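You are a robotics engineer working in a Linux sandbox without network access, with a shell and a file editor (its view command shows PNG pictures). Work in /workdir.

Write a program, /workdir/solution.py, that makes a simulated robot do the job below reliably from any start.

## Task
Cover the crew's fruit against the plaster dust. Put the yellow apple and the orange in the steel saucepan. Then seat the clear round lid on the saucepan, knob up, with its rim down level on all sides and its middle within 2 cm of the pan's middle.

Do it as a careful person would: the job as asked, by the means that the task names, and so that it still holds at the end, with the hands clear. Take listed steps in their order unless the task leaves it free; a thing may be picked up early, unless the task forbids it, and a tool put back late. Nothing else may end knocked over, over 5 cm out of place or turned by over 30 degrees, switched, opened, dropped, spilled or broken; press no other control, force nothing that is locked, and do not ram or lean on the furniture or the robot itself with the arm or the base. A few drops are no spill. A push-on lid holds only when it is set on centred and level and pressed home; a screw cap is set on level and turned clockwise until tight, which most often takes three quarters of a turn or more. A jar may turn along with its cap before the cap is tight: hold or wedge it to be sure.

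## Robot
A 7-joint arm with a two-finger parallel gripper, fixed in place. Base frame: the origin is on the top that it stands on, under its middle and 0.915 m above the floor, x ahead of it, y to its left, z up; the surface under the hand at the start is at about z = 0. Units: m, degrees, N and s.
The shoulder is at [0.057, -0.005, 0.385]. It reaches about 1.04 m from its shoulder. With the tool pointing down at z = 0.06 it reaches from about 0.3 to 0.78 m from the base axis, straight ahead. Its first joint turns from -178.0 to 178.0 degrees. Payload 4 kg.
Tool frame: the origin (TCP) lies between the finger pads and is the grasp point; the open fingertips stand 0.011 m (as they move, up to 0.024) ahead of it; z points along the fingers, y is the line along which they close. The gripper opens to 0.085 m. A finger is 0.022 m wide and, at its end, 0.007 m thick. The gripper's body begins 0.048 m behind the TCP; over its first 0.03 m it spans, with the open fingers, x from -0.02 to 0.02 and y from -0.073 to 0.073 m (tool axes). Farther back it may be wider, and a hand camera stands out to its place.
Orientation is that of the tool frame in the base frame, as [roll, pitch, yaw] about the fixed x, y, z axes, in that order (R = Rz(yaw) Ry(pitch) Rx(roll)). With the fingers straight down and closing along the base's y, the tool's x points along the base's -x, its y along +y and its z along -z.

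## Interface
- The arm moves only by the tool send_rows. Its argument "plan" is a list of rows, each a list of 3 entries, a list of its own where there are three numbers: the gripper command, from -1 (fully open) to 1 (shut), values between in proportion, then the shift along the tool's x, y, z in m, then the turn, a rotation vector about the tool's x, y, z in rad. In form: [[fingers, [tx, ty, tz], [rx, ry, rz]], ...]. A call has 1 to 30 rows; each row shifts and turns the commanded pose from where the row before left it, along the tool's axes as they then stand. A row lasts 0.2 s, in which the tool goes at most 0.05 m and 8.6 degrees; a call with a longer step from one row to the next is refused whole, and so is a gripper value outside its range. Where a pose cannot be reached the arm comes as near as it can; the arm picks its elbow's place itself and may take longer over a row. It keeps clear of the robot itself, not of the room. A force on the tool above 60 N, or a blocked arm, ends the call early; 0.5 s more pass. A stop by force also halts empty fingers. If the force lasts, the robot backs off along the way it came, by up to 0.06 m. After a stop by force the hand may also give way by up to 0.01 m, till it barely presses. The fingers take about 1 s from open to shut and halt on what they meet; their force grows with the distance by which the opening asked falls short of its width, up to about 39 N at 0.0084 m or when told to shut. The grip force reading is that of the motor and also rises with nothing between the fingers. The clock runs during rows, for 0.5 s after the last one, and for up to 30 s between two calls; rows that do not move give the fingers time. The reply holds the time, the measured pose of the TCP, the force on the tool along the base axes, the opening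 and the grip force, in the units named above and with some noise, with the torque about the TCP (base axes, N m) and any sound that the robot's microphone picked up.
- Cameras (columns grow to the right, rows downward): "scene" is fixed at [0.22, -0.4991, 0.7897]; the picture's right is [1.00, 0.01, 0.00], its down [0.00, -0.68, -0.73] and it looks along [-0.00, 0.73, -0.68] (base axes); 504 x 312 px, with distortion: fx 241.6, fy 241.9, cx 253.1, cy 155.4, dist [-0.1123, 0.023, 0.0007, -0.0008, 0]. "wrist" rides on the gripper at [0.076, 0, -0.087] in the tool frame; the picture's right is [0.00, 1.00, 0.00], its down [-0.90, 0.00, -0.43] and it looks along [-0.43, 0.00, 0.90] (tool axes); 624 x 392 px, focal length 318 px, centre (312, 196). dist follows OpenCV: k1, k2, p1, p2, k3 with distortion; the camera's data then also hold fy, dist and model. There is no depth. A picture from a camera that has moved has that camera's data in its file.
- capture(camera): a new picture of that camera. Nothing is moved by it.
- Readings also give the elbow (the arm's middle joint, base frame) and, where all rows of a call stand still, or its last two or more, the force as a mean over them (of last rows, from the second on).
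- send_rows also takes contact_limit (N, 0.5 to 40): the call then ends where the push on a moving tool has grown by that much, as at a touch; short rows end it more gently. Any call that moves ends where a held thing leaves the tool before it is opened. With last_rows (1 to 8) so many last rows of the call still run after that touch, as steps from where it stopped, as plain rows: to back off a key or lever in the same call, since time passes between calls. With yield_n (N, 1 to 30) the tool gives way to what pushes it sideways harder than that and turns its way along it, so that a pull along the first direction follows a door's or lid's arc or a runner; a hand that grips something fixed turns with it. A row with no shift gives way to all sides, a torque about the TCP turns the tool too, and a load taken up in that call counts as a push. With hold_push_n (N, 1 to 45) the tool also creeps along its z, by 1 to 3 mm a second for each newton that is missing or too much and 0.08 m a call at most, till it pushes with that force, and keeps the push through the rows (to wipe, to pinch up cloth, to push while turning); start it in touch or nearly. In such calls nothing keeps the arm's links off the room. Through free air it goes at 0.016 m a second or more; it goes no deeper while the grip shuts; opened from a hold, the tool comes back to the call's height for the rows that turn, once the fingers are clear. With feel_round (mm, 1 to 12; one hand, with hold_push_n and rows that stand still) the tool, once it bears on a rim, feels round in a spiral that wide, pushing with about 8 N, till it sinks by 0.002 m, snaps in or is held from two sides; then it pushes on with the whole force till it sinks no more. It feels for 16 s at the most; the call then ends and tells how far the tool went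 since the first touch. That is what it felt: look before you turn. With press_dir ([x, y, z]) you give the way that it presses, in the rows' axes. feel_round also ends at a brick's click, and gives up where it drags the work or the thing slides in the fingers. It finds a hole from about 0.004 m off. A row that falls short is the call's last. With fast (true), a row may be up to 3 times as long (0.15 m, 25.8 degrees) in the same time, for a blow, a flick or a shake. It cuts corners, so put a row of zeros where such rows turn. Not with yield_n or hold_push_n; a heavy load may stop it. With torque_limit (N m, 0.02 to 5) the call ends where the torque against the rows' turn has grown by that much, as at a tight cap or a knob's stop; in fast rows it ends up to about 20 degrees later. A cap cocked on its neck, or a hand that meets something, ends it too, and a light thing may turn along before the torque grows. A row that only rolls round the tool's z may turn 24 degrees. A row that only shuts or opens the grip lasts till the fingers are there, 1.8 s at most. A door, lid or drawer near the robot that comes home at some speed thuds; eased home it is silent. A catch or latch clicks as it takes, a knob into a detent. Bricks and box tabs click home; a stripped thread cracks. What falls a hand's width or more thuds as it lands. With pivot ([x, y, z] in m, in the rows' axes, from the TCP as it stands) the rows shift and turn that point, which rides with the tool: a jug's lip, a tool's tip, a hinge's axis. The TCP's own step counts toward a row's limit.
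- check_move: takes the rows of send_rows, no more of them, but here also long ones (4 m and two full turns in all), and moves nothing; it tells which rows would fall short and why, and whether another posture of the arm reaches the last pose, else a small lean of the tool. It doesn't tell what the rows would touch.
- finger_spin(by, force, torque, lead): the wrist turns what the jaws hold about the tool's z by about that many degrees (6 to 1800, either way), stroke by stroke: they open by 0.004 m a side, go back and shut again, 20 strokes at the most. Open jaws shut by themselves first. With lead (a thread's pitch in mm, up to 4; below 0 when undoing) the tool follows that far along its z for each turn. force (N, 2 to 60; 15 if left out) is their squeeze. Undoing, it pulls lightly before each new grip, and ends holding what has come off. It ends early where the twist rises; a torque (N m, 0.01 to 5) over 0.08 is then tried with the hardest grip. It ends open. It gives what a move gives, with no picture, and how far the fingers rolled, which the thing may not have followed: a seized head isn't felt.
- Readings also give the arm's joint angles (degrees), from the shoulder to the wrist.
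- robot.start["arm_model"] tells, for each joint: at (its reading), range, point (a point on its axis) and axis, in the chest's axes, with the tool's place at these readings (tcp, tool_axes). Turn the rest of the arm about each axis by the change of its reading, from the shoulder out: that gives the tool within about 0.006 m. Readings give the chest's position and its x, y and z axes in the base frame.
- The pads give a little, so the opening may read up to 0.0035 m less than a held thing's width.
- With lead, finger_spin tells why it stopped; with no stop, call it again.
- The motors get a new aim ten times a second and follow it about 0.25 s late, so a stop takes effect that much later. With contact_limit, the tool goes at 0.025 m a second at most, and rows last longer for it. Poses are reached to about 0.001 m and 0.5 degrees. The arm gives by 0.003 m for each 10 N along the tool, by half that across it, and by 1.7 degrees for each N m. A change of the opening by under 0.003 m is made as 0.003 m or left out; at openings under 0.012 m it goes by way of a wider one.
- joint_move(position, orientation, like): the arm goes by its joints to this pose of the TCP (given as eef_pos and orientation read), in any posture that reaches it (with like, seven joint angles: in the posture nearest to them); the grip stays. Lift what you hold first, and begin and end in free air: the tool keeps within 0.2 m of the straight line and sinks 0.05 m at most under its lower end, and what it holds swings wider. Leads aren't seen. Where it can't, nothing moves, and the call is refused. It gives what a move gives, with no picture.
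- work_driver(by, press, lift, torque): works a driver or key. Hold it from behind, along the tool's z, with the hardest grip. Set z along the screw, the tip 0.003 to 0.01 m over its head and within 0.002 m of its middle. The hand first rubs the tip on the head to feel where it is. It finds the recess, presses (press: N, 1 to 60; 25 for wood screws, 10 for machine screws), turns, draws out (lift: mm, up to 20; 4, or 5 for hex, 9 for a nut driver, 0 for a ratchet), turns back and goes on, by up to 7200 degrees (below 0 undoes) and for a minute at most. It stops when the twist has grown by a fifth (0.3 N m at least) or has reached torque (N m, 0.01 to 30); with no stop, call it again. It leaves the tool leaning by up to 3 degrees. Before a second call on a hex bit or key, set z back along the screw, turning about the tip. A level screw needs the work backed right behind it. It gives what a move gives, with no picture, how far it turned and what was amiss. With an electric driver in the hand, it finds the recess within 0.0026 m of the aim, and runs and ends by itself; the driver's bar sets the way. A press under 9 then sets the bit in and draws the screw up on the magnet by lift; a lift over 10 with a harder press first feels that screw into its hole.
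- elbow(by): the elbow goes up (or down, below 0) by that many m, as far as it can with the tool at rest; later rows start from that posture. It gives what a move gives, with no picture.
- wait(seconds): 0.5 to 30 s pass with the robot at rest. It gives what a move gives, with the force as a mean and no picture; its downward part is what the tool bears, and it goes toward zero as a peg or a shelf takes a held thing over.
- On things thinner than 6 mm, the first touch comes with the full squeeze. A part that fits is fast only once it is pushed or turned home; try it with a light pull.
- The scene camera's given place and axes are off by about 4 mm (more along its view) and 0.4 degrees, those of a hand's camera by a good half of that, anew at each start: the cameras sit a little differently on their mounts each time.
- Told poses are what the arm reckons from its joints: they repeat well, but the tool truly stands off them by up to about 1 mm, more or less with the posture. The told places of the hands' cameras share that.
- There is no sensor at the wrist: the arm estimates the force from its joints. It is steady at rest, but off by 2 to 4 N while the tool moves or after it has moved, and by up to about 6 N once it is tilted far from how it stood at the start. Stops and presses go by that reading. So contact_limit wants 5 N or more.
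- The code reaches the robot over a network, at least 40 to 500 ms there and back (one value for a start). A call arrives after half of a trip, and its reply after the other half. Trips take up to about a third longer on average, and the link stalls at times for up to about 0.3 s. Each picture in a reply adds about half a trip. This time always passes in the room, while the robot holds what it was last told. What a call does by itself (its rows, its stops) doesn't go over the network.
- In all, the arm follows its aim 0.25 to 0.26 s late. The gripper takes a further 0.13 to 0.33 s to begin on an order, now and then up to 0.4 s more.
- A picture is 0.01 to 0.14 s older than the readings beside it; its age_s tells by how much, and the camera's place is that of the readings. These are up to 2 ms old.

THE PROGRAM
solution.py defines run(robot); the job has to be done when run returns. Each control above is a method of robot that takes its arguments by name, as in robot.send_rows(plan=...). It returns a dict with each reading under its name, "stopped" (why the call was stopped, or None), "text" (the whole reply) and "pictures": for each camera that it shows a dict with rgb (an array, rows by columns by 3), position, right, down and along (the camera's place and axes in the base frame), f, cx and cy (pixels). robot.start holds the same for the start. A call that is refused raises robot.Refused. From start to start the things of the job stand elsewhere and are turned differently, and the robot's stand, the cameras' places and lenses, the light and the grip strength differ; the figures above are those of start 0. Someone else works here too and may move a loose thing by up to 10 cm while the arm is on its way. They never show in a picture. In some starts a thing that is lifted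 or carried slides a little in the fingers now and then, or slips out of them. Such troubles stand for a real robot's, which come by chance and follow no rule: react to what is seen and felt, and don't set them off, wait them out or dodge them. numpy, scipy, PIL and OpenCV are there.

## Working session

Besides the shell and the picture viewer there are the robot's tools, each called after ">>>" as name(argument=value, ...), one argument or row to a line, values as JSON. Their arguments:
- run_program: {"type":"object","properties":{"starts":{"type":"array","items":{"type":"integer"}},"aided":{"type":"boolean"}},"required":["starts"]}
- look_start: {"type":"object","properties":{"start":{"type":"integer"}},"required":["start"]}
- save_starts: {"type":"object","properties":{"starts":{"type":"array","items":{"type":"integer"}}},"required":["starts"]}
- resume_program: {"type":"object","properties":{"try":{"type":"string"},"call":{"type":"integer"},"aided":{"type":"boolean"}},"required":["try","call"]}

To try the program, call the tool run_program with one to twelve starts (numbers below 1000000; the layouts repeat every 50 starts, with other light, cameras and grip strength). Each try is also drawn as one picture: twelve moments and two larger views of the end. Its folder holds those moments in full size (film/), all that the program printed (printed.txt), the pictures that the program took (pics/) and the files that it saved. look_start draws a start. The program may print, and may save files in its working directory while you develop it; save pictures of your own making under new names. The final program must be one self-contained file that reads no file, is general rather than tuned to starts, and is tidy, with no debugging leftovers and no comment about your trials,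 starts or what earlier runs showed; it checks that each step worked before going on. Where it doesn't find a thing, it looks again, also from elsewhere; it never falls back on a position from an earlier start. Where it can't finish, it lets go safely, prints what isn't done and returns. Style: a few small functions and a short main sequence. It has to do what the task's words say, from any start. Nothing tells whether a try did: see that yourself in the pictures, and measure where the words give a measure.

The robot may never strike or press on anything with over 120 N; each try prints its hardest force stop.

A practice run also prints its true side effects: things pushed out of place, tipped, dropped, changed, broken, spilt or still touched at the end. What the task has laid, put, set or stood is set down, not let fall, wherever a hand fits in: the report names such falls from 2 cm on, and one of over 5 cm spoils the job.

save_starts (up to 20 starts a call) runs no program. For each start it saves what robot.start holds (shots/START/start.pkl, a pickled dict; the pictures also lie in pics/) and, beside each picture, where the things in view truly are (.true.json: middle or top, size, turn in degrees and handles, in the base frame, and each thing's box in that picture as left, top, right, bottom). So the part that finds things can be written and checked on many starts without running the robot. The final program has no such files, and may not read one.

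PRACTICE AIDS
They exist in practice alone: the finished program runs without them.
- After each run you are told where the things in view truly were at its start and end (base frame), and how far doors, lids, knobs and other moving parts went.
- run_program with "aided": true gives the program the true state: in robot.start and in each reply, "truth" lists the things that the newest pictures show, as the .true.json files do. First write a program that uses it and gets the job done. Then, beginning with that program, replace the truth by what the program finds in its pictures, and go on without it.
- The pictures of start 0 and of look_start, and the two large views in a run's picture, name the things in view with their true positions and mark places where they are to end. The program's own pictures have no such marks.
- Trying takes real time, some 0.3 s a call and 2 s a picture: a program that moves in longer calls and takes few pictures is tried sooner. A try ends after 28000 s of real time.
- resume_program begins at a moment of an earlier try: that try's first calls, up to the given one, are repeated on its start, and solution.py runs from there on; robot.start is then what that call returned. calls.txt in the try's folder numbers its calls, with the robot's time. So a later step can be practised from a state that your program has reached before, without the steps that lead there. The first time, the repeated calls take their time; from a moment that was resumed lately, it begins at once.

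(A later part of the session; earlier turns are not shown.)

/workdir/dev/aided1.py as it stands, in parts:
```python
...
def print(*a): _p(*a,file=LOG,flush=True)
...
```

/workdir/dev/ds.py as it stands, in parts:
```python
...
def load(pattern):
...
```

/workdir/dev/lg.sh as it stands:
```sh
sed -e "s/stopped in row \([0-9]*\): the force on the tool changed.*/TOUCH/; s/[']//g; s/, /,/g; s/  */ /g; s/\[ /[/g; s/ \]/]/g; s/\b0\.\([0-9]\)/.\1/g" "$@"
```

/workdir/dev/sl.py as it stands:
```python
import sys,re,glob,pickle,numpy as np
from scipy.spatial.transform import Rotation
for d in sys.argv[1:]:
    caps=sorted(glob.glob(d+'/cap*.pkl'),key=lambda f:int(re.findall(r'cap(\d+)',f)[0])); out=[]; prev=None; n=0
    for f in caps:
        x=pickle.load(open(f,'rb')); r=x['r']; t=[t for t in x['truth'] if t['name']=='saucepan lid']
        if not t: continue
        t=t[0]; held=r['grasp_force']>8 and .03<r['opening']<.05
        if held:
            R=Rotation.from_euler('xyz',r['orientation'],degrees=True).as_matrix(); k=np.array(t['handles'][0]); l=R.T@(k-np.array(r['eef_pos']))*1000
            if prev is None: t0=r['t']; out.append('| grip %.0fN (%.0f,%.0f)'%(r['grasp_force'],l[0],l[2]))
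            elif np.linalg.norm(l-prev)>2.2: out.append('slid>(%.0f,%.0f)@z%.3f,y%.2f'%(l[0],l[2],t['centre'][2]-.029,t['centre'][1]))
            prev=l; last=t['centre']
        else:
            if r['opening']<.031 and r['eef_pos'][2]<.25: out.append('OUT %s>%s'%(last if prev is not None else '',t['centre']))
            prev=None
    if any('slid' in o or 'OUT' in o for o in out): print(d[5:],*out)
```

```bash
cd /workdir && bash dev/lg.sh runs/016_start24/log.txt | grep -v " wait " | sed -e 's/ple\[.*nge[^ ]* //' | cut -c1-150 | sed -n '/find_lid/,$p' | grep -v "open_to" | cut -c1-135
```

```text
100 find_lid>search>travel join [.655,.0201,.3002] F [1.5,.7,.4] o .0853 .0 [-5 44 -8 61 1 75 88] t 165.8 
 cap 23 lid[.64,.02,.029]
 = see_lid Lid c=[.6405 .0194 .029] tilt .0 [.37,.14,.09]
103 find_lid>search>see>travel join [.6376,.09,.3004] F [1.5,.3,.5] o .0853 .1 [2 42 -9 64 1 73 83] t 168.3 
 cap 24 lid[.64,.02,.029]
 = see_lid Lid c=[.6403 .0197 .029] tilt .0 [.37,.13,.12]
 = choose ([.6402 .022 .0574],yaw 92 tilt -28)
106 take_lid>travel_above>travel join [.6385,.0761,.2998] F [.7,.9,.8] o .0853 .1 [32 49 26 60 8 80 77] t 172.0 
109 take_lid>go send [.6387,.0761,.1589] F [1.1,1.2,1.5] o .0644 .0 [33 59 25 67 6 65 71] t 175.8 
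 cap 25 lid[.64,.02,.029]
 = follow_lid Lid c=[.6399 .0207 .0298] tilt .4 [.37]
112 take_lid>go send [.6398,.0482,.107] F [1.4,.8,2.6] o .0644 .1 [30 63 24 70 6 57 71] t 178.4 
 cap 26 lid[.64,.02,.029]
 = follow_lid Lid c=[.6403 .0203 .0293] tilt .4 [.34]
115 take_lid>go send [.6398,.0226,.0576] F [1.2,.6,1.2] o .0644 .1 [28 67 24 72 7 51 71] t 182.8 
 cap 27 lid[.64,.02,.029]
 = follow_lid Lid c=[.6403 .0202 .0288] tilt .2 [.27]
120 lift_lid>move_lid>go send [.6402,.0259,.0635] F [.6,1.2,-1.6] o .0407 39.6 [28 66 24 72 7 52 71] t 188.2 
 cap 28 lid[.64,.022,.035]
 = follow_lid Lid c=[.6406 .0231 .0344] tilt .3 [.27]
123 lift_lid>move_lid>go send [.7637,.0378,.0707] F [-.5,.8,-1.6] o .0407 41.2 [20 78 20 38 9 67 83] t 191.6 
 cap 29 lid[.765,.035,.034]
 = follow_lid Lid c=[.7651 .035 .0331] tilt .3 [.21]
SETBACK the knob slid in the fingers
126 attempt>let_go>go send [.7644,.038,.0669] F [.4,.4,-.1] o .0407 40.7 [20 78 20 37 9 67 82] t 194.2 TOUCH
129 attempt>let_go>withdraw>go send [.7531,.0887,.164] F [1.1,.7,.5] o .0636 .2 [24 71 19 35 10 78 82] t 198.2 
132 survey_pan>search>travel>rise>go send [.7527,.0887,.2992] F [.2,.1,.6] o .0853 .0 [22 67 19 19 11 96 89] t 202.2 
133 survey_pan>search>travel join [.4007,-.0298,.3002] F [1.7,.2,-1.1] o .0853 .1 [-33 19 -10 111 -22 62 126] t 207.0 
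 cap 30 lid[.765,.035,.029]
 = see_pan_centre [.4002 -.0009 0.] [.39,.39,.11,.1]
 = see_pan Pan [.4002 -.0009 0.] .0
 = see_fruit ([.3968 -.0347 .04],[.402 .0394 .04])
136 find_lid>search>travel join [.6553,.0189,.2999] F [.8,.2,.1] o .0853 .0 [-4 44 -6 60 -1 76 90] t 211.5 
 cap 31 lid[.765,.035,.029]
 = see_lid Lid c=[.7652 .0339 .029] tilt .0 [.37,.14,.1]
139 find_lid>search>see>travel join [.6858,.0999,.2998] F [1.8,-.1,-.3] o .0853 .0 [6 50 -1 49 -4 81 86] t 214.2 
 cap 32 lid[.765,.035,.029]
 = see_lid Lid c=[.7653 .0346 .029] tilt .0 [.38,.13,.12]
 = choose ([.7645 .0368 .0574],yaw 108 tilt -28)
142 take_lid>travel_above>travel join [.7476,.0881,.2997] F [.8,.0,1.2] o .0853 .1 [25 62 24 32 7 87 94] t 217.5 
145 take_lid>go send [.7479,.0884,.1591] F [-.2,.1,.9] o .0644 .1 [26 68 22 44 8 70 87] t 221.2 
 cap 33 lid[.765,.035,.029]
 = follow_lid Lid c=[.7652 .0359 .0297] tilt .5 [.32]
148 take_lid>go send [.7568,.063,.1067] F [.9,1.4,2.2] o .0644 .1 [25 73 24 44 6 64 88] t 223.6 
 cap 34 lid[.765,.035,.029]
 = follow_lid Lid c=[.7654 .0357 .0295] tilt .2 [.27]
151 take_lid>go send [.7641,.0375,.0574] F [.2,.4,2.1] o .0644 .1 [22 77 23 43 6 60 88] t 228.1 
 cap 35 lid[.765,.035,.029]
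 = follow_lid Lid c=[.7653 .0355 .0286] tilt .2 [.22]
156 lift_lid>move_lid>go send [.7638,.0407,.063] F [-.2,-.8,-2.5] o .0405 39.4 [22 77 23 44 6 61 88] t 233.3 
 cap 36 lid[.766,.037,.035]
 = follow_lid Lid c=[.7657 .0376 .0345] tilt .1 [.2]
159 lift_lid>move_lid>go send [.7632,.0375,.0702] F [.1,.1,-1.3] o .0405 40.1 [22 76 23 44 7 60 89] t 235.4 
 cap 37 lid[.765,.035,.036]2
 = follow_lid Lid c=[.765 .036 .0364] tilt 2.6 [.19]
162 lift_lid>move_lid>go send [.7651,.0001,.185] F [.3,.7,-1.6] o .0405 39.9 [17 67 21 41 8 72 97] t 238.9 
 cap 38 lid[.765,-.002,.151]1
 = follow_lid Lid c=[.7649 -.0016 .1505] tilt .6 [.16]
165 centre_lid>hover>carry_over>move_lid>go send [.401,.0003,.1843] F [1.2,1.3,-2.3] o .0405 39.8 [49 33 35 127 18 28 74] t 243.5 
 cap 39 lid[.403,-.002,.149]3
 = follow_lid Lid c=[.4031 -.0016 .1456] tilt .7 [.21]
 = see_pan_centre [.4008 -.0013 0.] [.23,.16,.16,.16,.13]
168 centre_lid>move_lid>go send [.3992,.0007,.1706] F [.4,1.1,-1.0] o .0405 39.4 [49 35 34 128 17 25 74] t 245.9 
 cap 40 lid[.4,-.001,.136]3
 = follow_lid Lid c=[.4006 -.001 .1323] tilt .7 [.21]
171 seat_lid>move_lid>go send [.3984,-.0002,.1536] F [.0,.4,-1.7] o .0405 39.6 [48 38 33 128 17 23 73] t 249.0 TOUCH
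 cap 41 lid[.4,-.001,.119]2
 = follow_lid Lid c=[.4003 -.001 .1185] tilt 2.3 [.27]
174 seat_lid>move_lid>go send [.4005,.0008,.1485] F [.7,.1,1.0] o .0405 39.5 [47 40 32 126 16 25 74] t 251.2 
 cap 42 lid[.4,.0,.115]
 = follow_lid Lid c=[.4 .0007 .1151] tilt .2 [.24]
179 seat_lid>withdraw>go send [.392,.0506,.2465] F [-.2,-.9,.9] o .0644 .0 [56 26 34 119 16 47 72] t 256.8 
 cap 43 lid[.4,.0,.115]
 = follow_lid Lid c=[.3994 .0008 .1166] tilt .4 [.39]
184 rise>go send [.3915,.0504,.2998] F [1.6,.5,.0] o .0853 .0 [58 19 34 115 18 58 73] t 261.4 
END 261.4 caps 43 calls 184 cpu 10
```

>>> run_program(
  starts=[25,26,27,28,29,30,31,32],
  aided=true,
)

```text
start 25: the program ran to its end; ended at 264 s after 143 calls; force stops 0; side effects: none; picture: runs/017_start25/film.png
truly, at the start (base frame, m): apple middle [0.986, 0.048, 0.033], turned 0.0 degrees; saucepan top [0.4, 0.0, 0.005], turned 0.0 degrees; orange middle [0.894, -0.07, 0.036], turned 33.0 degrees; saucepan lid middle [0.64, 0.02, 0.029], turned -180.0 degrees; cordless driver direction switch middle [0.388, -0.23, 0.222], slid to 0.0 (shut 0.0, open 0.012); cordless driver chuck middle [0.497, -0.23, 0.19], turned to -0.0 degrees (shut 0.0, open 360.0); cordless driver middle [0.409, -0.23, 0.131], turned -90.0 degrees; cordless drill chuck middle [0.23, -0.298, 0.19], turned to -0.0 degrees (shut 0.0, open 360.0); cordless drill middle [0.23, -0.209, 0.131], turned -180.0 degrees; loose hinge screw middle [0.505, -0.375, 0.036], slid to 0.0002 (shut 0.0, open 0.014); battery pack middle [0.414, -0.23, 0.023], turned -90.0 degrees; nine-volt battery middle [0.515, -0.26, 0.023], turned -90.0 degrees; ochre tint pump middle [0.11, -0.568, 0.238], slid to -0.0 (shut 0.0, open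 0.025); nine-volt battery middle [0.515, -0.205, 0.023], turned -90.0 degrees; spare cabinet door middle [0.38, -0.465, 0.013], turned -180.0 degrees; battery pack middle [0.23, -0.214, 0.023], turned -180.0 degrees
truly, at the end (base frame, m): apple middle [0.399, -0.034, 0.038], turned -91.0 degrees; orange middle [0.398, 0.04, 0.041], turned 132.0 degrees; saucepan lid middle [0.4, 0.002, 0.116], turned 178.0 degrees; cordless driver chuck middle [0.497, -0.23, 0.19], turned to -0.0 degrees (shut 0.0, open 360.0); cordless driver middle [0.409, -0.23, 0.131], turned -90.0 degrees; saucepan middle [0.483, 0.0, 0.049], turned 0.0 degrees; cordless drill middle [0.23, -0.209, 0.131], turned -180.0 degrees; nine-volt battery middle [0.515, -0.15, 0.023], turned -90.0 degrees; cordless drill chuck middle [0.23, -0.298, 0.19], turned to -0.0 degrees (shut 0.0, open 360.0); battery pack middle [0.414, -0.23, 0.023], turned -90.0 degrees; nine-volt battery middle [0.515, -0.205, 0.023], turned -90.0 degrees; battery pack middle [0.23, -0.214, 0.023], turned -180.0 degrees; nine-volt battery middle [0.515, -0.26, 0.023], turned -90.0 degrees; battery tester middle [0.6, -0.2, 0.014], turned -180.0 degrees; battery pack middle [0.13, -0.19, 0.023], turned -180.0 degrees
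truly, parts that move: cordless driver direction switch slides from 0 (shut) to 12 (open) mm: 0 at the start, 0 to 0 on the way, 0 at the end; cordless driver chuck turns from 0 (shut) to 360 (open) degrees: -0 at the start, -0 to -0 on the way, -0 at the end; cordless drill chuck turns from 0 (shut) to 360 (open) degrees: -0 at the start, -0 to -0 on the way, -0 at the end; loose hinge screw slides from 0 (shut) to 14 (open) mm: 0.2 at the start, 0.2 to 0.2 on the way, 0.2 at the end; ochre tint pump slides from 0 (shut) to 25 (open) mm: -0 at the start, -0 to -0 on the way, -0 at the end; battery tester button slides from 0 (shut) to 3 (open) mm: -0 at the start, -0 to -0 on the way, -0 at the end; cordless driver trigger slides from 0 (shut) to 7 (open) mm: -0 at the start, -0 to -0 on the way, -0 at the end; monoxide alarm test button slides from 0 (shut) to 3 (open) mm: -0 at the start, -0 to -0 on the way, -0 at the end
Setback: the lid is not where it was.
Done: the apple and the orange are in the saucepan, and the lid is seated on it.

start 26: the program ran to its end; ended at 181 s after 119 calls; force stops 0; side effects: none; picture: runs/017_start26/film.png
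truly, at the start (base frame, m): apple middle [0.922, 0.056, 0.033], turned -116.0 degrees; saucepan top [0.4, 0.0, 0.005], turned 0.0 degrees; orange middle [0.829, -0.062, 0.036], turned -129.0 degrees; saucepan lid middle [0.64, 0.02, 0.029], turned 180.0 degrees; saucepan middle [0.483, 0.0, 0.049], turned 0.0 degrees
truly, at the end (base frame, m): apple middle [0.401, -0.039, 0.038], turned 153.0 degrees; orange middle [0.398, 0.038, 0.041], turned -35.0 degrees; saucepan lid middle [0.4, 0.0, 0.115], turned -175.0 degrees; saucepan middle [0.483, 0.0, 0.049], turned 0.0 degrees; cordless driver direction switch middle [0.388, -0.23, 0.222], slid to 0.0 (shut 0.0, open 0.012); cordless drill direction switch middle [0.23, -0.188, 0.222], slid to 0.0 (shut 0.0, open 0.012); cordless driver middle [0.409, -0.23, 0.131], turned -90.0 degrees; cordless driver chuck middle [0.496, -0.23, 0.19], turned to -0.0 degrees (shut 0.0, open 360.0); cordless driver trigger middle [0.43, -0.23, 0.142], slid to -0.0 (shut 0.0, open 0.007); cordless drill middle [0.23, -0.209, 0.131], turned 180.0 degrees; nine-volt battery middle [0.515, -0.15, 0.023], turned -90.0 degrees; battery pack middle [0.414, -0.23, 0.023], turned -90.0 degrees; nine-volt battery middle [0.515, -0.205, 0.023], turned -90.0 degrees; cordless drill chuck middle [0.23, -0.298, 0.19], turned to -0.0 degrees (shut 0.0, open 360.0); battery tester button middle [0.6, -0.16, 0.027], slid to -0.0 (shut 0.0, open 0.003); battery pack middle [0.23, -0.214, 0.023], turned 180.0 degrees
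truly, parts that move: cordless driver chuck turns from 0 (shut) to 360 (open) degrees: -0 at the start, -0 to -0 on the way, -0 at the end; cordless driver direction switch slides from 0 (shut) to 12 (open) mm: 0 at the start, 0 to 0 on the way, 0 at the end; cordless drill direction switch slides from 0 (shut) to 12 (open) mm: 0 at the start, 0 to 0 on the way, 0 at the end; battery tester button slides from 0 (shut) to 3 (open) mm: -0 at the start, -0 to -0 on the way, -0 at the end; cordless driver trigger slides from 0 (shut) to 7 (open) mm: -0 at the start, -0 to -0 on the way, -0 at the end; cordless drill chuck turns from 0 (shut) to 360 (open) degrees: -0 at the start, -0 to -0 on the way, -0 at the end; monoxide alarm test button slides from 0 (shut) to 3 (open) mm: -0 at the start, -0 to -0 on the way, -0 at the end; smoke alarm test button slides from 0 (shut) to 3 (open) mm: -0 at the start, -0 to -0 on the way, -0 at the end
Done: the apple and the orange are in the saucepan, and the lid is seated on it.

start 27: the program ran to its end; ended at 220 s after 119 calls; force stops 0; side effects: none; picture: runs/017_start27/film.png
truly, at the start (base frame, m): apple middle [0.999, -0.06, 0.033], turned 71.0 degrees; saucepan top [0.4, 0.0, 0.005], turned 0.0 degrees; orange middle [0.923, 0.059, 0.036], turned -82.0 degrees; saucepan lid middle [0.64, 0.02, 0.029], turned 180.0 degrees; cordless driver chuck middle [0.496, -0.23, 0.19], turned to -0.0 degrees (shut 0.0, open 360.0); cordless driver direction switch middle [0.388, -0.23, 0.222], slid to 0.0 (shut 0.0, open 0.012); cordless driver middle [0.409, -0.23, 0.131], turned -90.0 degrees; nine-volt battery middle [0.515, -0.15, 0.023], turned -90.0 degrees; battery tester button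 middle [0.6, -0.16, 0.027], slid to -0.0 (shut 0.0, open 0.003); cordless drill direction switch middle [0.23, -0.188, 0.222], slid to 0.0 (shut 0.0, open 0.012); nine-volt battery middle [0.515, -0.205, 0.023], turned -90.0 degrees; saucepan middle [0.483, 0.0, 0.049], turned 0.0 degrees; battery tester middle [0.6, -0.2, 0.014], turned 180.0 degrees; nine-volt battery middle [0.515, -0.26, 0.023], turned -90.0 degrees; battery pack middle [0.414, -0.23, 0.023], turned -90.0 degrees; cordless drill middle [0.23, -0.209, 0.131], turned 180.0 degrees
truly, at the end (base frame, m): apple middle [0.397, -0.035, 0.045], turned -17.0 degrees; orange middle [0.401, 0.042, 0.041], turned 5.0 degrees; saucepan lid middle [0.399, -0.001, 0.115], turned -170.0 degrees; saucepan middle [0.483, 0.0, 0.049], turned 0.0 degrees; cordless driver direction switch middle [0.388, -0.23, 0.222], slid to 0.0 (shut 0.0, open 0.012); cordless drill direction switch middle [0.23, -0.188, 0.222], slid to 0.0 (shut 0.0, open 0.012); cordless driver middle [0.409, -0.23, 0.131], turned -90.0 degrees; cordless driver chuck middle [0.496, -0.23, 0.19], turned to -0.0 degrees (shut 0.0, open 360.0); cordless driver trigger middle [0.43, -0.23, 0.142], slid to -0.0 (shut 0.0, open 0.007); cordless drill middle [0.23, -0.209, 0.131], turned 180.0 degrees; nine-volt battery middle [0.515, -0.15, 0.023], turned -90.0 degrees; battery pack middle [0.414, -0.23, 0.023], turned -90.0 degrees; nine-volt battery middle [0.515, -0.205, 0.023], turned -90.0 degrees; cordless drill chuck middle [0.23, -0.298, 0.19], turned to -0.0 degrees (shut 0.0, open 360.0); battery tester button middle [0.6, -0.16, 0.027], slid to -0.0 (shut 0.0, open 0.003); battery pack middle [0.23, -0.214, 0.023], turned 180.0 degrees
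truly, parts that move: cordless driver chuck turns from 0 (shut) to 360 (open) degrees: -0 at the start, -0 to -0 on the way, -0 at the end; cordless driver direction switch slides from 0 (shut) to 12 (open) mm: 0 at the start, 0 to 0 on the way, 0 at the end; battery tester button slides from 0 (shut) to 3 (open) mm: -0 at the start, -0 to -0 on the way, -0 at the end; cordless drill direction switch slides from 0 (shut) to 12 (open) mm: 0 at the start, 0 to 0 on the way, 0 at the end; cordless driver trigger slides from 0 (shut) to 7 (open) mm: -0 at the start, -0 to -0 on the way, -0 at the end; cordless drill chuck turns from 0 (shut) to 360 (open) degrees: -0 at the start, -0 to -0 on the way, -0 at the end; monoxide alarm test button slides from 0 (shut) to 3 (open) mm: -0 at the start, -0 to -0 on the way, -0 at the end; smoke alarm test button slides from 0 (shut) to 3 (open) mm: -0 at the start, -0 to -0 on the way, -0 at the end
Done: the apple and the orange are in the saucepan, and the lid is seated on it.

start 28: the program ran to its end; ended at 214 s after 119 calls; force stops 0; side effects: none; picture: runs/017_start28/film.png
truly, at the start (base frame, m): apple middle [0.983, 0.028, 0.033], turned -11.0 degrees; saucepan top [0.4, 0.0, 0.005], turned 0.0 degrees; orange middle [0.826, 0.076, 0.036], turned -116.0 degrees; saucepan lid middle [0.64, 0.02, 0.029], turned 180.0 degrees; cordless driver direction switch middle [0.388, -0.23, 0.222], slid to 0.0 (shut 0.0, open 0.012); cordless driver chuck middle [0.496, -0.23, 0.19], turned to -0.0 degrees (shut 0.0, open 360.0); cordless driver middle [0.409, -0.23, 0.131], turned -90.0 degrees; saucepan middle [0.483, 0.0, 0.049], turned 0.0 degrees; cordless driver trigger middle [0.43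, -0.23, 0.142], slid to -0.0 (shut 0.0, open 0.007); cordless drill middle [0.23, -0.209, 0.131], turned 180.0 degrees; nine-volt battery middle [0.515, -0.15, 0.023], turned -90.0 degrees; battery tester button middle [0.6, -0.16, 0.027], slid to -0.0 (shut 0.0, open 0.003); nine-volt battery middle [0.515, -0.205, 0.023], turned -90.0 degrees
truly, at the end (base frame, m): apple middle [0.403, -0.034, 0.038], turned -99.0 degrees; orange middle [0.395, 0.039, 0.041], turned -29.0 degrees; saucepan lid middle [0.399, -0.001, 0.116], turned -177.0 degrees; saucepan middle [0.483, 0.0, 0.049], turned 0.0 degrees; cordless driver direction switch middle [0.388, -0.23, 0.222], slid to 0.0 (shut 0.0, open 0.012); cordless drill direction switch middle [0.23, -0.188, 0.222], slid to 0.0 (shut 0.0, open 0.012); cordless driver middle [0.409, -0.23, 0.131], turned -90.0 degrees; cordless driver chuck middle [0.496, -0.23, 0.19], turned to -0.0 degrees (shut 0.0, open 360.0); cordless driver trigger middle [0.43, -0.23, 0.142], slid to -0.0 (shut 0.0, open 0.007); cordless drill middle [0.23, -0.209, 0.131], turned 180.0 degrees; nine-volt battery middle [0.515, -0.15, 0.023], turned -90.0 degrees; battery pack middle [0.414, -0.23, 0.023], turned -90.0 degrees; nine-volt battery middle [0.515, -0.205, 0.023], turned -90.0 degrees; battery tester button middle [0.6, -0.16, 0.027], slid to -0.0 (shut 0.0, open 0.003); battery pack middle [0.23, -0.214, 0.023], turned 180.0 degrees; nine-volt battery middle [0.515, -0.26, 0.023], turned -90.0 degrees
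truly, parts that move: cordless driver direction switch slides from 0 (shut) to 12 (open) mm: 0 at the start, 0 to 0 on the way, 0 at the end; cordless driver chuck turns from 0 (shut) to 360 (open) degrees: -0 at the start, -0 to -0 on the way, -0 at the end; cordless driver trigger slides from 0 (shut) to 7 (open) mm: -0 at the start, -0 to -0 on the way, -0 at the end; battery tester button slides from 0 (shut) to 3 (open) mm: -0 at the start, -0 to -0 on the way, -0 at the end; monoxide alarm test button slides from 0 (shut) to 3 (open) mm: -0 at the start, -0 to -0 on the way, -0 at the end; smoke alarm test button slides from 0 (shut) to 3 (open) mm: -0 at the start, -0 to -0 on the way, -0 at the end; cordless drill direction switch slides from 0 (shut) to 12 (open) mm: 0 at the start, 0 to 0 on the way, 0 at the end
Done: the apple and the orange are in the saucepan, and the lid is seated on it.

start 29: the program ran to its end; ended at 183 s after 119 calls; force stops 0; side effects: none; picture: runs/017_start29/film.png
truly, at the start (base frame, m): apple middle [0.866, 0.089, 0.033], turned 1.0 degrees; saucepan top [0.4, 0.0, 0.005], turned 0.0 degrees; orange middle [1.003, 0.032, 0.036], turned 115.0 degrees; saucepan lid middle [0.64, 0.02, 0.029], turned 180.0 degrees; cordless driver direction switch middle [0.388, -0.23, 0.222], slid to 0.0 (shut 0.0, open 0.012); cordless driver chuck middle [0.496, -0.23, 0.19], turned to -0.0 degrees (shut 0.0, open 360.0); cordless driver middle [0.409, -0.23, 0.131], turned -90.0 degrees; cordless drill middle [0.23, -0.209, 0.131], turned 180.0 degrees; nine-volt battery middle [0.515, -0.26, 0.023], turned -90.0 degrees; loose hinge screw middle [0.505, -0.375, 0.036], slid to 0.0002 (shut 0.0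, open 0.014); battery pack middle [0.414, -0.23, 0.023], turned -90.0 degrees; nine-volt battery middle [0.515, -0.205, 0.023], turned -90.0 degrees; nine-volt battery middle [0.515, -0.15, 0.023], turned -90.0 degrees; battery tester button middle [0.6, -0.16, 0.027], slid to -0.0 (shut 0.0, open 0.003); battery tester middle [0.6, -0.2, 0.014], turned 180.0 degrees; stir stick middle [0.66, -0.315, 0.004], turned -176.0 degrees
truly, at the end (base frame, m): apple middle [0.4, 0.04, 0.038], turned 84.0 degrees; orange middle [0.399, -0.036, 0.042], turned 22.0 degrees; saucepan lid middle [0.401, -0.001, 0.116], turned -170.0 degrees; saucepan middle [0.483, 0.0, 0.049], turned 0.0 degrees; cordless driver direction switch middle [0.388, -0.23, 0.222], slid to 0.0 (shut 0.0, open 0.012); cordless drill direction switch middle [0.23, -0.188, 0.222], slid to 0.0 (shut 0.0, open 0.012); cordless driver middle [0.409, -0.23, 0.131], turned -90.0 degrees; cordless driver chuck middle [0.496, -0.23, 0.19], turned to -0.0 degrees (shut 0.0, open 360.0); cordless driver trigger middle [0.43, -0.23, 0.142], slid to -0.0 (shut 0.0, open 0.007); cordless drill middle [0.23, -0.209, 0.131], turned 180.0 degrees; nine-volt battery middle [0.515, -0.15, 0.023], turned -90.0 degrees; battery pack middle [0.414, -0.23, 0.023], turned -90.0 degrees; nine-volt battery middle [0.515, -0.205, 0.023], turned -90.0 degrees; battery tester button middle [0.6, -0.16, 0.027], slid to -0.0 (shut 0.0, open 0.003); battery pack middle [0.23, -0.214, 0.023], turned 180.0 degrees; nine-volt battery middle [0.515, -0.26, 0.023], turned -90.0 degrees
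truly, parts that move: cordless driver direction switch slides from 0 (shut) to 12 (open) mm: 0 at the start, 0 to 0 on the way, 0 at the end; cordless driver chuck turns from 0 (shut) to 360 (open) degrees: -0 at the start, -0 to -0 on the way, -0 at the end; loose hinge screw slides from 0 (shut) to 14 (open) mm: 0.2 at the start, 0.2 to 0.2 on the way, 0.2 at the end; battery tester button slides from 0 (shut) to 3 (open) mm: -0 at the start, -0 to -0 on the way, -0 at the end; cordless driver trigger slides from 0 (shut) to 7 (open) mm: -0 at the start, -0 to -0 on the way, -0 at the end; monoxide alarm test button slides from 0 (shut) to 3 (open) mm: -0 at the start, -0 to -0 on the way, -0 at the end; smoke alarm test button slides from 0 (shut) to 3 (open) mm: -0 at the start, -0 to -0 on the way, -0 at the end; cordless drill trigger slides from 0 (shut) to 7 (open) mm: -0 at the start, -0 to -0 on the way, -0 at the end
Done: the apple and the orange are in the saucepan, and the lid is seated on it.

start 30: the program ran to its end; ended at 239 s after 119 calls; force stops 0; side effects: none; picture: runs/017_start30/film.png
truly, at the start (base frame, m): apple middle [0.859, 0.072, 0.033], turned -75.0 degrees; saucepan top [0.4, 0.0, 0.005], turned 0.0 degrees; orange middle [1.003, 0.032, 0.036], turned -129.0 degrees; saucepan lid middle [0.64, 0.02, 0.029], turned 180.0 degrees; saucepan middle [0.483, 0.0, 0.049], turned 0.0 degrees; cordless driver chuck middle [0.496, -0.23, 0.19], turned to -0.0 degrees (shut 0.0, open 360.0); cordless driver direction switch middle [0.388, -0.23, 0.222], slid to 0.0 (shut 0.0, open 0.012)
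truly, at the end (base frame, m): apple middle [0.4, 0.041, 0.038], turned 14.0 degrees; orange middle [0.394, -0.034, 0.043], turned 138.0 degrees; saucepan lid middle [0.4, 0.0, 0.115], turned -180.0 degrees; saucepan middle [0.483, 0.0, 0.049], turned 0.0 degrees; cordless driver direction switch middle [0.388, -0.23, 0.222], slid to 0.0 (shut 0.0, open 0.012); cordless drill direction switch middle [0.23, -0.188, 0.222], slid to 0.0 (shut 0.0, open 0.012); cordless driver middle [0.409, -0.23, 0.131], turned -90.0 degrees; cordless driver chuck middle [0.496, -0.23, 0.19], turned to -0.0 degrees (shut 0.0, open 360.0); cordless driver trigger middle [0.43, -0.23, 0.142], slid to -0.0 (shut 0.0, open 0.007); cordless drill middle [0.23, -0.209, 0.131], turned 180.0 degrees; nine-volt battery middle [0.515, -0.15, 0.023], turned -90.0 degrees; battery pack middle [0.414, -0.23, 0.023], turned -90.0 degrees; nine-volt battery middle [0.515, -0.205, 0.023], turned -90.0 degrees; battery tester button middle [0.6, -0.16, 0.027], slid to -0.0 (shut 0.0, open 0.003); battery pack middle [0.23, -0.214, 0.023], turned 180.0 degrees; nine-volt battery middle [0.515, -0.26, 0.023], turned -90.0 degrees
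truly, parts that move: cordless driver chuck turns from 0 (shut) to 360 (open) degrees: -0 at the start, -0 to -0 on the way, -0 at the end; cordless driver direction switch slides from 0 (shut) to 12 (open) mm: 0 at the start, 0 to 0 on the way, 0 at the end; cordless driver trigger slides from 0 (shut) to 7 (open) mm: -0 at the start, -0 to -0 on the way, -0 at the end; cordless drill direction switch slides from 0 (shut) to 12 (open) mm: 0 at the start, 0 to 0 on the way, 0 at the end; battery tester button slides from 0 (shut) to 3 (open) mm: -0 at the start, -0 to -0 on the way, -0 at the end; monoxide alarm test button slides from 0 (shut) to 3 (open) mm: -0 at the start, -0 to -0 on the way, -0 at the end; smoke alarm test button slides from 0 (shut) to 3 (open) mm: -0 at the start, -0 to -0 on the way, -0 at the end
Done: the apple and the orange are in the saucepan, and the lid is seated on it.

start 31: the program ran to its end; ended at 188 s after 119 calls; force stops 0; side effects: none; picture: runs/017_start31/film.png
truly, at the start (base frame, m): apple middle [0.968, 0.118, 0.033], turned 82.0 degrees; saucepan top [0.4, 0.0, 0.005], turned 0.0 degrees; orange middle [0.94, -0.036, 0.036], turned -23.0 degrees; saucepan lid middle [0.64, 0.02, 0.029], turned 180.0 degrees; saucepan middle [0.483, 0.0, 0.049], turned 0.0 degrees
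truly, at the end (base frame, m): apple middle [0.398, -0.032, 0.038], turned -18.0 degrees; orange middle [0.401, 0.041, 0.041], turned 68.0 degrees; saucepan lid middle [0.4, 0.0, 0.115], turned -170.0 degrees; saucepan middle [0.483, 0.0, 0.049], turned 0.0 degrees; cordless driver direction switch middle [0.388, -0.23, 0.222], slid to 0.0 (shut 0.0, open 0.012); cordless drill direction switch middle [0.23, -0.188, 0.222], slid to 0.0 (shut 0.0, open 0.012); cordless driver middle [0.409, -0.23, 0.131], turned -90.0 degrees; cordless driver chuck middle [0.496, -0.23, 0.19], turned to -0.0 degrees (shut 0.0, open 360.0); cordless driver trigger middle [0.43, -0.23, 0.142], slid to -0.0 (shut 0.0, open 0.007); cordless drill middle [0.23, -0.209, 0.131], turned 180.0 degrees; nine-volt battery middle [0.515, -0.15, 0.023], turned -90.0 degrees; battery pack middle [0.414, -0.23, 0.023], turned -90.0 degrees; nine-volt battery middle [0.515, -0.205, 0.023], turned -90.0 degrees; battery tester button middle [0.6, -0.16, 0.027], slid to -0.0 (shut 0.0, open 0.003); battery pack middle [0.23, -0.214, 0.023], turned 180.0 degrees; nine-volt battery middle [0.515, -0.26, 0.023], turned -90.0 degrees
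truly, parts that move: cordless driver chuck turns from 0 (shut) to 360 (open) degrees: -0 at the start, -0 to -0 on the way, -0 at the end; cordless driver direction switch slides from 0 (shut) to 12 (open) mm: 0 at the start, 0 to 0 on the way, 0 at the end; battery tester button slides from 0 (shut) to 3 (open) mm: -0 at the start, -0 to -0 on the way, -0 at the end; cordless driver trigger slides from 0 (shut) to 7 (open) mm: -0 at the start, -0 to -0 on the way, -0 at the end; monoxide alarm test button slides from 0 (shut) to 3 (open) mm: -0 at the start, -0 to -0 on the way, -0 at the end; smoke alarm test button slides from 0 (shut) to 3 (open) mm: -0 at the start, -0 to -0 on the way, -0 at the end; work light head turns from 0 (shut) to 60 (open) degrees: 0 at the start, 0 to 0 on the way, 0 at the end; cordless drill trigger slides from 0 (shut) to 7 (open) mm: -0 at the start, -0 to -0 on the way, -0 at the end
Done: the apple and the orange are in the saucepan, and the lid is seated on it.

start 32: the program ran to its end; ended at 198 s after 119 calls; force stops 0; side effects: none; picture: runs/017_start32/film.png
truly, at the start (base frame, m): apple middle [0.833, 0.11, 0.033], turned 140.0 degrees; saucepan top [0.4, 0.0, 0.005], turned 0.0 degrees; orange middle [0.987, -0.04, 0.036], turned 34.0 degrees; saucepan lid middle [0.64, 0.02, 0.029], turned 180.0 degrees; cordless driver direction switch middle [0.388, -0.23, 0.222], slid to 0.0 (shut 0.0, open 0.012); cordless driver chuck middle [0.496, -0.23, 0.19], turned to -0.0 degrees (shut 0.0, open 360.0); cordless driver middle [0.409, -0.23, 0.131], turned -90.0 degrees; cordless drill middle [0.23, -0.209, 0.131], turned 180.0 degrees; loose hinge screw middle [0.505, -0.375, 0.036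], slid to 0.0002 (shut 0.0, open 0.014); nine-volt battery middle [0.515, -0.26, 0.023], turned -90.0 degrees; battery pack middle [0.414, -0.23, 0.023], turned -90.0 degrees; nine-volt battery middle [0.515, -0.205, 0.023], turned -90.0 degrees; nine-volt battery middle [0.515, -0.15, 0.023], turned -90.0 degrees; battery tester button middle [0.6, -0.16, 0.027], slid to -0.0 (shut 0.0, open 0.003); battery tester middle [0.6, -0.2, 0.014], turned 180.0 degrees; spare cabinet door middle [0.38, -0.465, 0.013], turned 180.0 degrees
truly, at the end (base frame, m): apple middle [0.401, 0.037, 0.038], turned -138.0 degrees; orange middle [0.4, -0.039, 0.042], turned -54.0 degrees; saucepan lid middle [0.401, -0.001, 0.115], turned -175.0 degrees; saucepan middle [0.483, 0.0, 0.049], turned 0.0 degrees; cordless driver direction switch middle [0.388, -0.23, 0.222], slid to 0.0 (shut 0.0, open 0.012); cordless drill direction switch middle [0.23, -0.188, 0.222], slid to 0.0 (shut 0.0, open 0.012); cordless driver middle [0.409, -0.23, 0.131], turned -90.0 degrees; cordless driver chuck middle [0.496, -0.23, 0.19], turned to -0.0 degrees (shut 0.0, open 360.0); cordless driver trigger middle [0.43, -0.23, 0.142], slid to -0.0 (shut 0.0, open 0.007); cordless drill middle [0.23, -0.209, 0.131], turned 180.0 degrees; nine-volt battery middle [0.515, -0.15, 0.023], turned -90.0 degrees; battery pack middle [0.414, -0.23, 0.023], turned -90.0 degrees; nine-volt battery middle [0.515, -0.205, 0.023], turned -90.0 degrees; battery tester button middle [0.6, -0.16, 0.027], slid to -0.0 (shut 0.0, open 0.003); battery pack middle [0.23, -0.214, 0.023], turned 180.0 degrees; nine-volt battery middle [0.515, -0.26, 0.023], turned -90.0 degrees
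truly, parts that move: cordless driver direction switch slides from 0 (shut) to 12 (open) mm: 0 at the start, 0 to 0 on the way, 0 at the end; cordless driver chuck turns from 0 (shut) to 360 (open) degrees: -0 at the start, -0 to -0 on the way, -0 at the end; loose hinge screw slides from 0 (shut) to 14 (open) mm: 0.2 at the start, 0.2 to 0.2 on the way, 0.2 at the end; battery tester button slides from 0 (shut) to 3 (open) mm: -0 at the start, -0 to -0 on the way, -0 at the end; cordless driver trigger slides from 0 (shut) to 7 (open) mm: -0 at the start, -0 to -0 on the way, -0 at the end; monoxide alarm test button slides from 0 (shut) to 3 (open) mm: -0 at the start, -0 to -0 on the way, -0 at the end; smoke alarm test button slides from 0 (shut) to 3 (open) mm: -0 at the start, -0 to -0 on the way, -0 at the end; work light head turns from 0 (shut) to 60 (open) degrees: 0 at the start, 0 to 0 on the way, 0 at the end
Done: the apple and the orange are in the saucepan, and the lid is seated on it.
```

```bash
cd /workdir; python3 dev/sl.py runs/017_*; for d in runs/015_start{3,16,17,18,19,21,23} runs/016_* runs/017_*; do echo -n "$d "; grep follow_lid $d/log.txt | tail -1 | cut -c17-; done; grep -c None runs/017_*/log.txt; grep -h "None" runs/017_*/log.txt | grep -v "see_lid" | head; bash dev/lg.sh runs/017_start27/log.txt | grep -E "place_fruit|cap|see_fruit" | grep -v " wait " | cut -c1-170 | sed -n '22,44p'
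```

```text
017_start25 | grip 36N (0,7) slid>(4,10)@z0.118,y-0.00
017_start28 | grip 23N (-1,7) slid>(-0,9)@z0.120,y-0.00
017_start30 | grip 31N (-1,7) slid>(1,10)@z0.009,y0.04 slid>(3,13)@z0.118,y-0.00
runs/015_start3  Lid c=[ 0.399  -0.0005  0.1156] tilt 1.2 [0.35]
runs/015_start16  Lid c=[ 0.4001 -0.0026  0.1168] tilt 0.6 [0.37]
runs/015_start17  Lid c=[ 0.3989 -0.0006  0.1151] tilt 0.5 [0.35]
runs/015_start18  Lid c=[0.3992 0.0016 0.115 ] tilt 0.3 [0.38]
runs/015_start19  Lid c=[ 0.4012 -0.0013  0.1163] tilt 0.8 [0.35]
runs/015_start21  Lid c=[0.4013 0.0003 0.1156] tilt 0.2 [0.39]
runs/015_start23  Lid c=[ 0.4013 -0.0006  0.1159] tilt 0.3 [0.4]
runs/016_start22  Lid c=[ 0.3992 -0.0007  0.1157] tilt 0.5 [0.37]
runs/016_start24  Lid c=[0.3994 0.0008 0.1166] tilt 0.4 [0.39]
runs/017_start25  Lid c=[0.4005 0.0015 0.1165] tilt 0.8 [0.42]
runs/017_start26  Lid c=[0.3999 0.0014 0.1156] tilt 0.1 [0.41]
runs/017_start27  Lid c=[ 0.3988 -0.0008  0.116 ] tilt 0.4 [0.39]
runs/017_start28  Lid c=[ 0.3985 -0.0008  0.1163] tilt 0.4 [0.41]
runs/017_start29  Lid c=[ 0.4009 -0.0003  0.1163] tilt 0.3 [0.39]
runs/017_start30  Lid c=[0.3998 0.0002 0.1151] tilt 0.4 [0.37]
runs/017_start31  Lid c=[ 0.4008 -0.      0.116 ] tilt 1.0 [0.39]
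runs/017_start32  Lid c=[ 0.4009 -0.0003  0.1158] tilt 0.9 [0.39]
runs/017_start25/log.txt:0
runs/017_start26/log.txt:0
runs/017_start27/log.txt:0
runs/017_start28/log.txt:0
runs/017_start29/log.txt:0
runs/017_start30/log.txt:0
runs/017_start31/log.txt:0
runs/017_start32/log.txt:0
 = see_fruit ([.4004 .0375 .04])
 cap 10 ple[.999,-.06,.033] pan[.4,.0,.005] nge[.4,.039,.041] lid[.64,.02,.029]
 = see_fruit ([.9968 -.0601 .035])
 cap 11 ple[.999,-.06,.033] pan[.4,.0,.005] nge[.4,.039,.041] lid[.64,.02,.029]
 = see_fruit ([1.0005 -.0614 .035])
 cap 12 ple[.999,-.06,.033] pan[.4,.0,.005] nge[.4,.039,.041] lid[.64,.02,.029]
 = see_fruit ([.9997 -.0614 .035])
 cap 13 ple[.999,-.06,.033] pan[.4,.0,.005] nge[.4,.039,.041] lid[.64,.02,.029]
 = see_fruit ([1.0018 -.0614 .035])
 cap 14 ple[.999,-.06,.033] pan[.4,.0,.005] nge[.4,.039,.041] lid[.64,.02,.029]
 = see_fruit ([1.0024 -.0616 .035])
57 place_fruit>hover>carry_over>go send [.4005,.0235,.1566] F [-2.1,.8,-.8] o .0729 37.1 [61 49 51 119 -13 38 -100] t 115.8 
 cap 15 ple[.4,.026,.155]24 pan[.4,.0,.005] nge[.4,.039,.041] lid[.64,.02,.029]
60 place_fruit>go send [.3976,-.0392,.1495] F [-4.9,2.9,-2.1] o .0729 37.5 [53 48 50 124 -12 29 -93] t 119.2 
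61 place_fruit>go send [.398,-.0375,.0469] F [-4.4,3.3,1.0] o .0725 36.8 [46 62 38 123 -20 16 -94] t 124.6 TOUCH
62 place_fruit>withdraw>open_to send [.3981,-.0375,.0468] F [-3.9,3.2,.3] o .081 .0 [46 62 38 123 -20 16 -94] t 126.0 
64 place_fruit>withdraw>go send [.3999,.0175,.1426] F [-1.8,1.3,.0] o .081 .0 [60 51 50 120 -15 36 -98] t 129.3 
65 place_fruit>withdraw>open_to send [.4,.0174,.1422] F [-1.8,1.3,.1] o .0851 .0 [60 51 50 120 -15 36 -98] t 130.8 
 cap 16 ple[.397,-.034,.046]24 pan[.4,.0,.005] nge[.401,.043,.041] lid[.64,.02,.029]
 = see_fruit ([.3968 -.037 .04],[.4016 .0396 .04])
 cap 17 ple[.397,-.034,.046]24 pan[.4,.0,.005] nge[.401,.043,.041] lid[.64,.02,.029]
 cap 18 ple[.397,-.034,.046]24 pan[.4,.0,.005] nge[.401,.043,.041] lid[.64,.02,.029]
 cap 19 ple[.397,-.034,.046]24 pan[.4,.0,.005] nge[.401,.043,.041] lid[.64,.02,.029]
```

View /workdir/runs/017_start27/film.png

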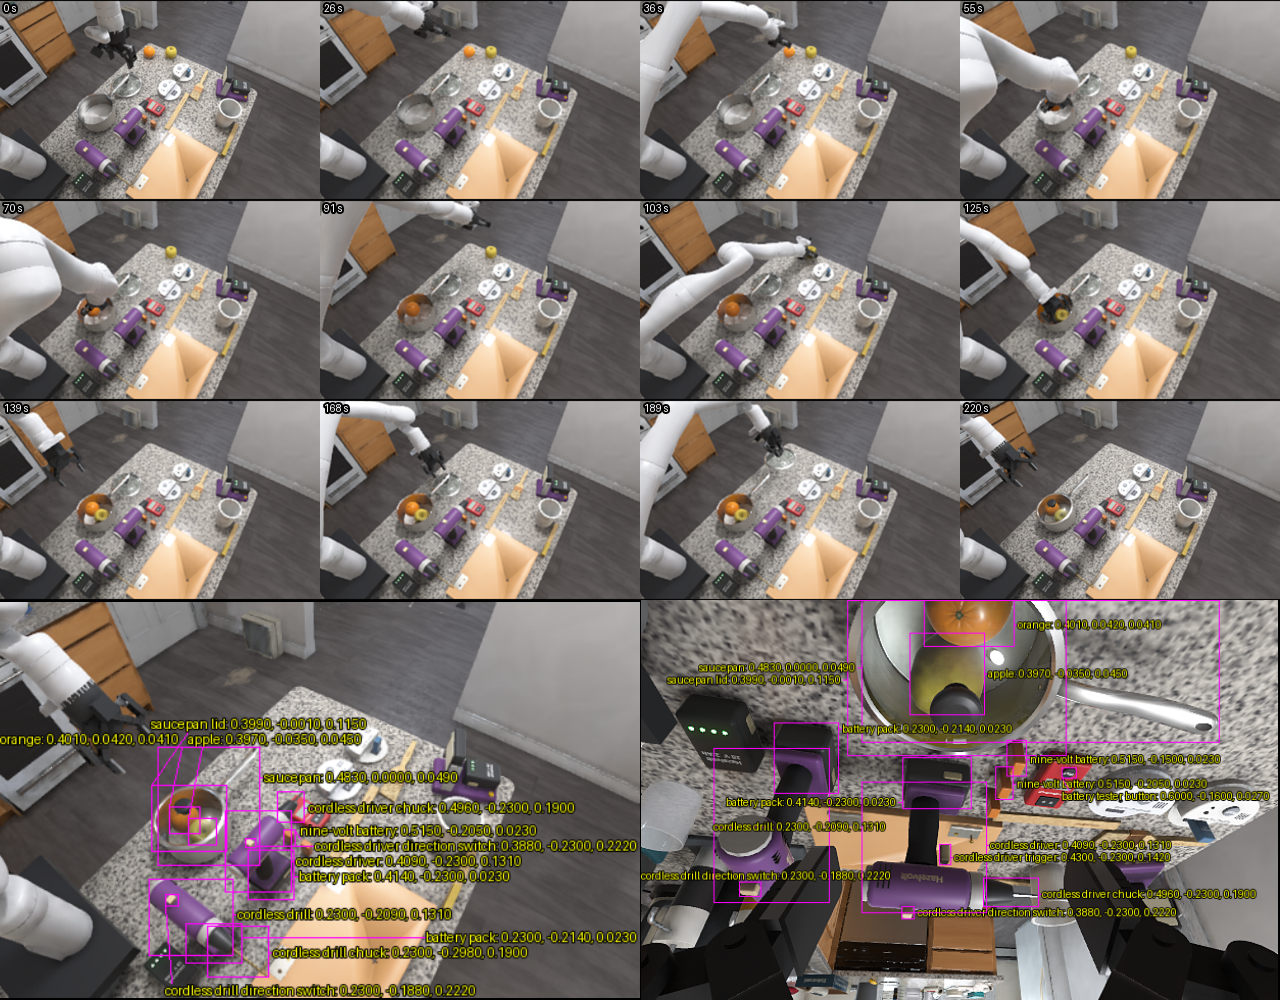

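```bash
cd /workdir && cat > dev/gf.py <<'E'
import sys,re,glob,pickle,numpy as np
out={'apple':[],'orange':[]}
for d in sys.argv[1:]:
    for f in glob.glob(d+'/cap*.pkl'):
        x=pickle.load(open(f,'rb')); r=x['r']
        if r['grasp_force']>5 and r['opening']>.055:
            for t in x['truth']:
                if t['name'] in out and t['centre'][2]>.1: out[t['name']].append((round(r['grasp_force']),r['opening']))
for k,v in out.items(): print(k,sorted(v))
E
python3 dev/gf.py runs/012_* runs/015_* runs/016_* runs/017_*; python3 dev/sl.py runs/01[0-5]_* | grep OUT | cut -c1-260
```

```text
apple [(12, 0.0724), (12, 0.0728), (12, 0.0728), (13, 0.0716), (16, 0.0716), (17, 0.0728), (18, 0.0716), (18, 0.0717), (18, 0.0717), (19, 0.072), (19, 0.0737), (20, 0.0719), (20, 0.0724), (20, 0.0731), (21, 0.0723), (21, 0.0729), (22, 0.0715), (22, 0.072), (22, 0.0725), (23, 0.072), (23, 0.0728), (23, 0.0736), (24, 0.0737), (27, 0.0728), (31, 0.0724), (35, 0.072), (36, 0.0723), (37, 0.0733), (38, 0.0729), (42, 0.0727)]
orange [(8, 0.0703), (10, 0.0712), (12, 0.07), (12, 0.07), (12, 0.0707), (12, 0.0707), (12, 0.0712), (12, 0.0716), (13, 0.0696), (13, 0.0699), (14, 0.07), (14, 0.07), (14, 0.0707), (15, 0.0696), (15, 0.07), (15, 0.07), (15, 0.0701), (15, 0.0704), (15, 0.071), (15, 0.0713), (16, 0.0696), (16, 0.0705), (17, 0.0708), (17, 0.071), (17, 0.0717), (18, 0.0707), (19, 0.0699), (20, 0.0696), (20, 0.0708), (22, 0.0708), (24, 0.0698)]
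012_start16 | grip 21N (-0,6) OUT [0.64, 0.019, 0.033]>[0.639, 0.085, 0.029] | grip 21N (-0,7) slid>(3,9)@z0.118,y0.11 slid>(7,11)@z0.118,y-0.00
012_start3 | grip 37N (-0,6) OUT [0.64, 0.018, 0.031]>[0.639, 0.052, 0.029] | grip 39N (-1,7) OUT [0.639, 0.052, 0.032]>[0.638, 0.103, 0.029] | grip 37N (-1,6)
012_start6 | grip 31N (-1,7) OUT [0.725, -0.084, 0.06]>[0.722, -0.08, 0.029] | grip 31N (-2,7) slid>(2,11)@z0.118,y-0.08
015_start16 | grip 21N (-1,7) OUT [0.64, 0.037, 0.048]>[0.634, 0.048, 0.029] | grip 21N (-1,6)
015_start22 | grip 21N (-0,6) slid>(1,9)@z0.070,y0.11 OUT [0.639, 0.11, 0.152]>[-110.597, -8.722, -60.916]
```

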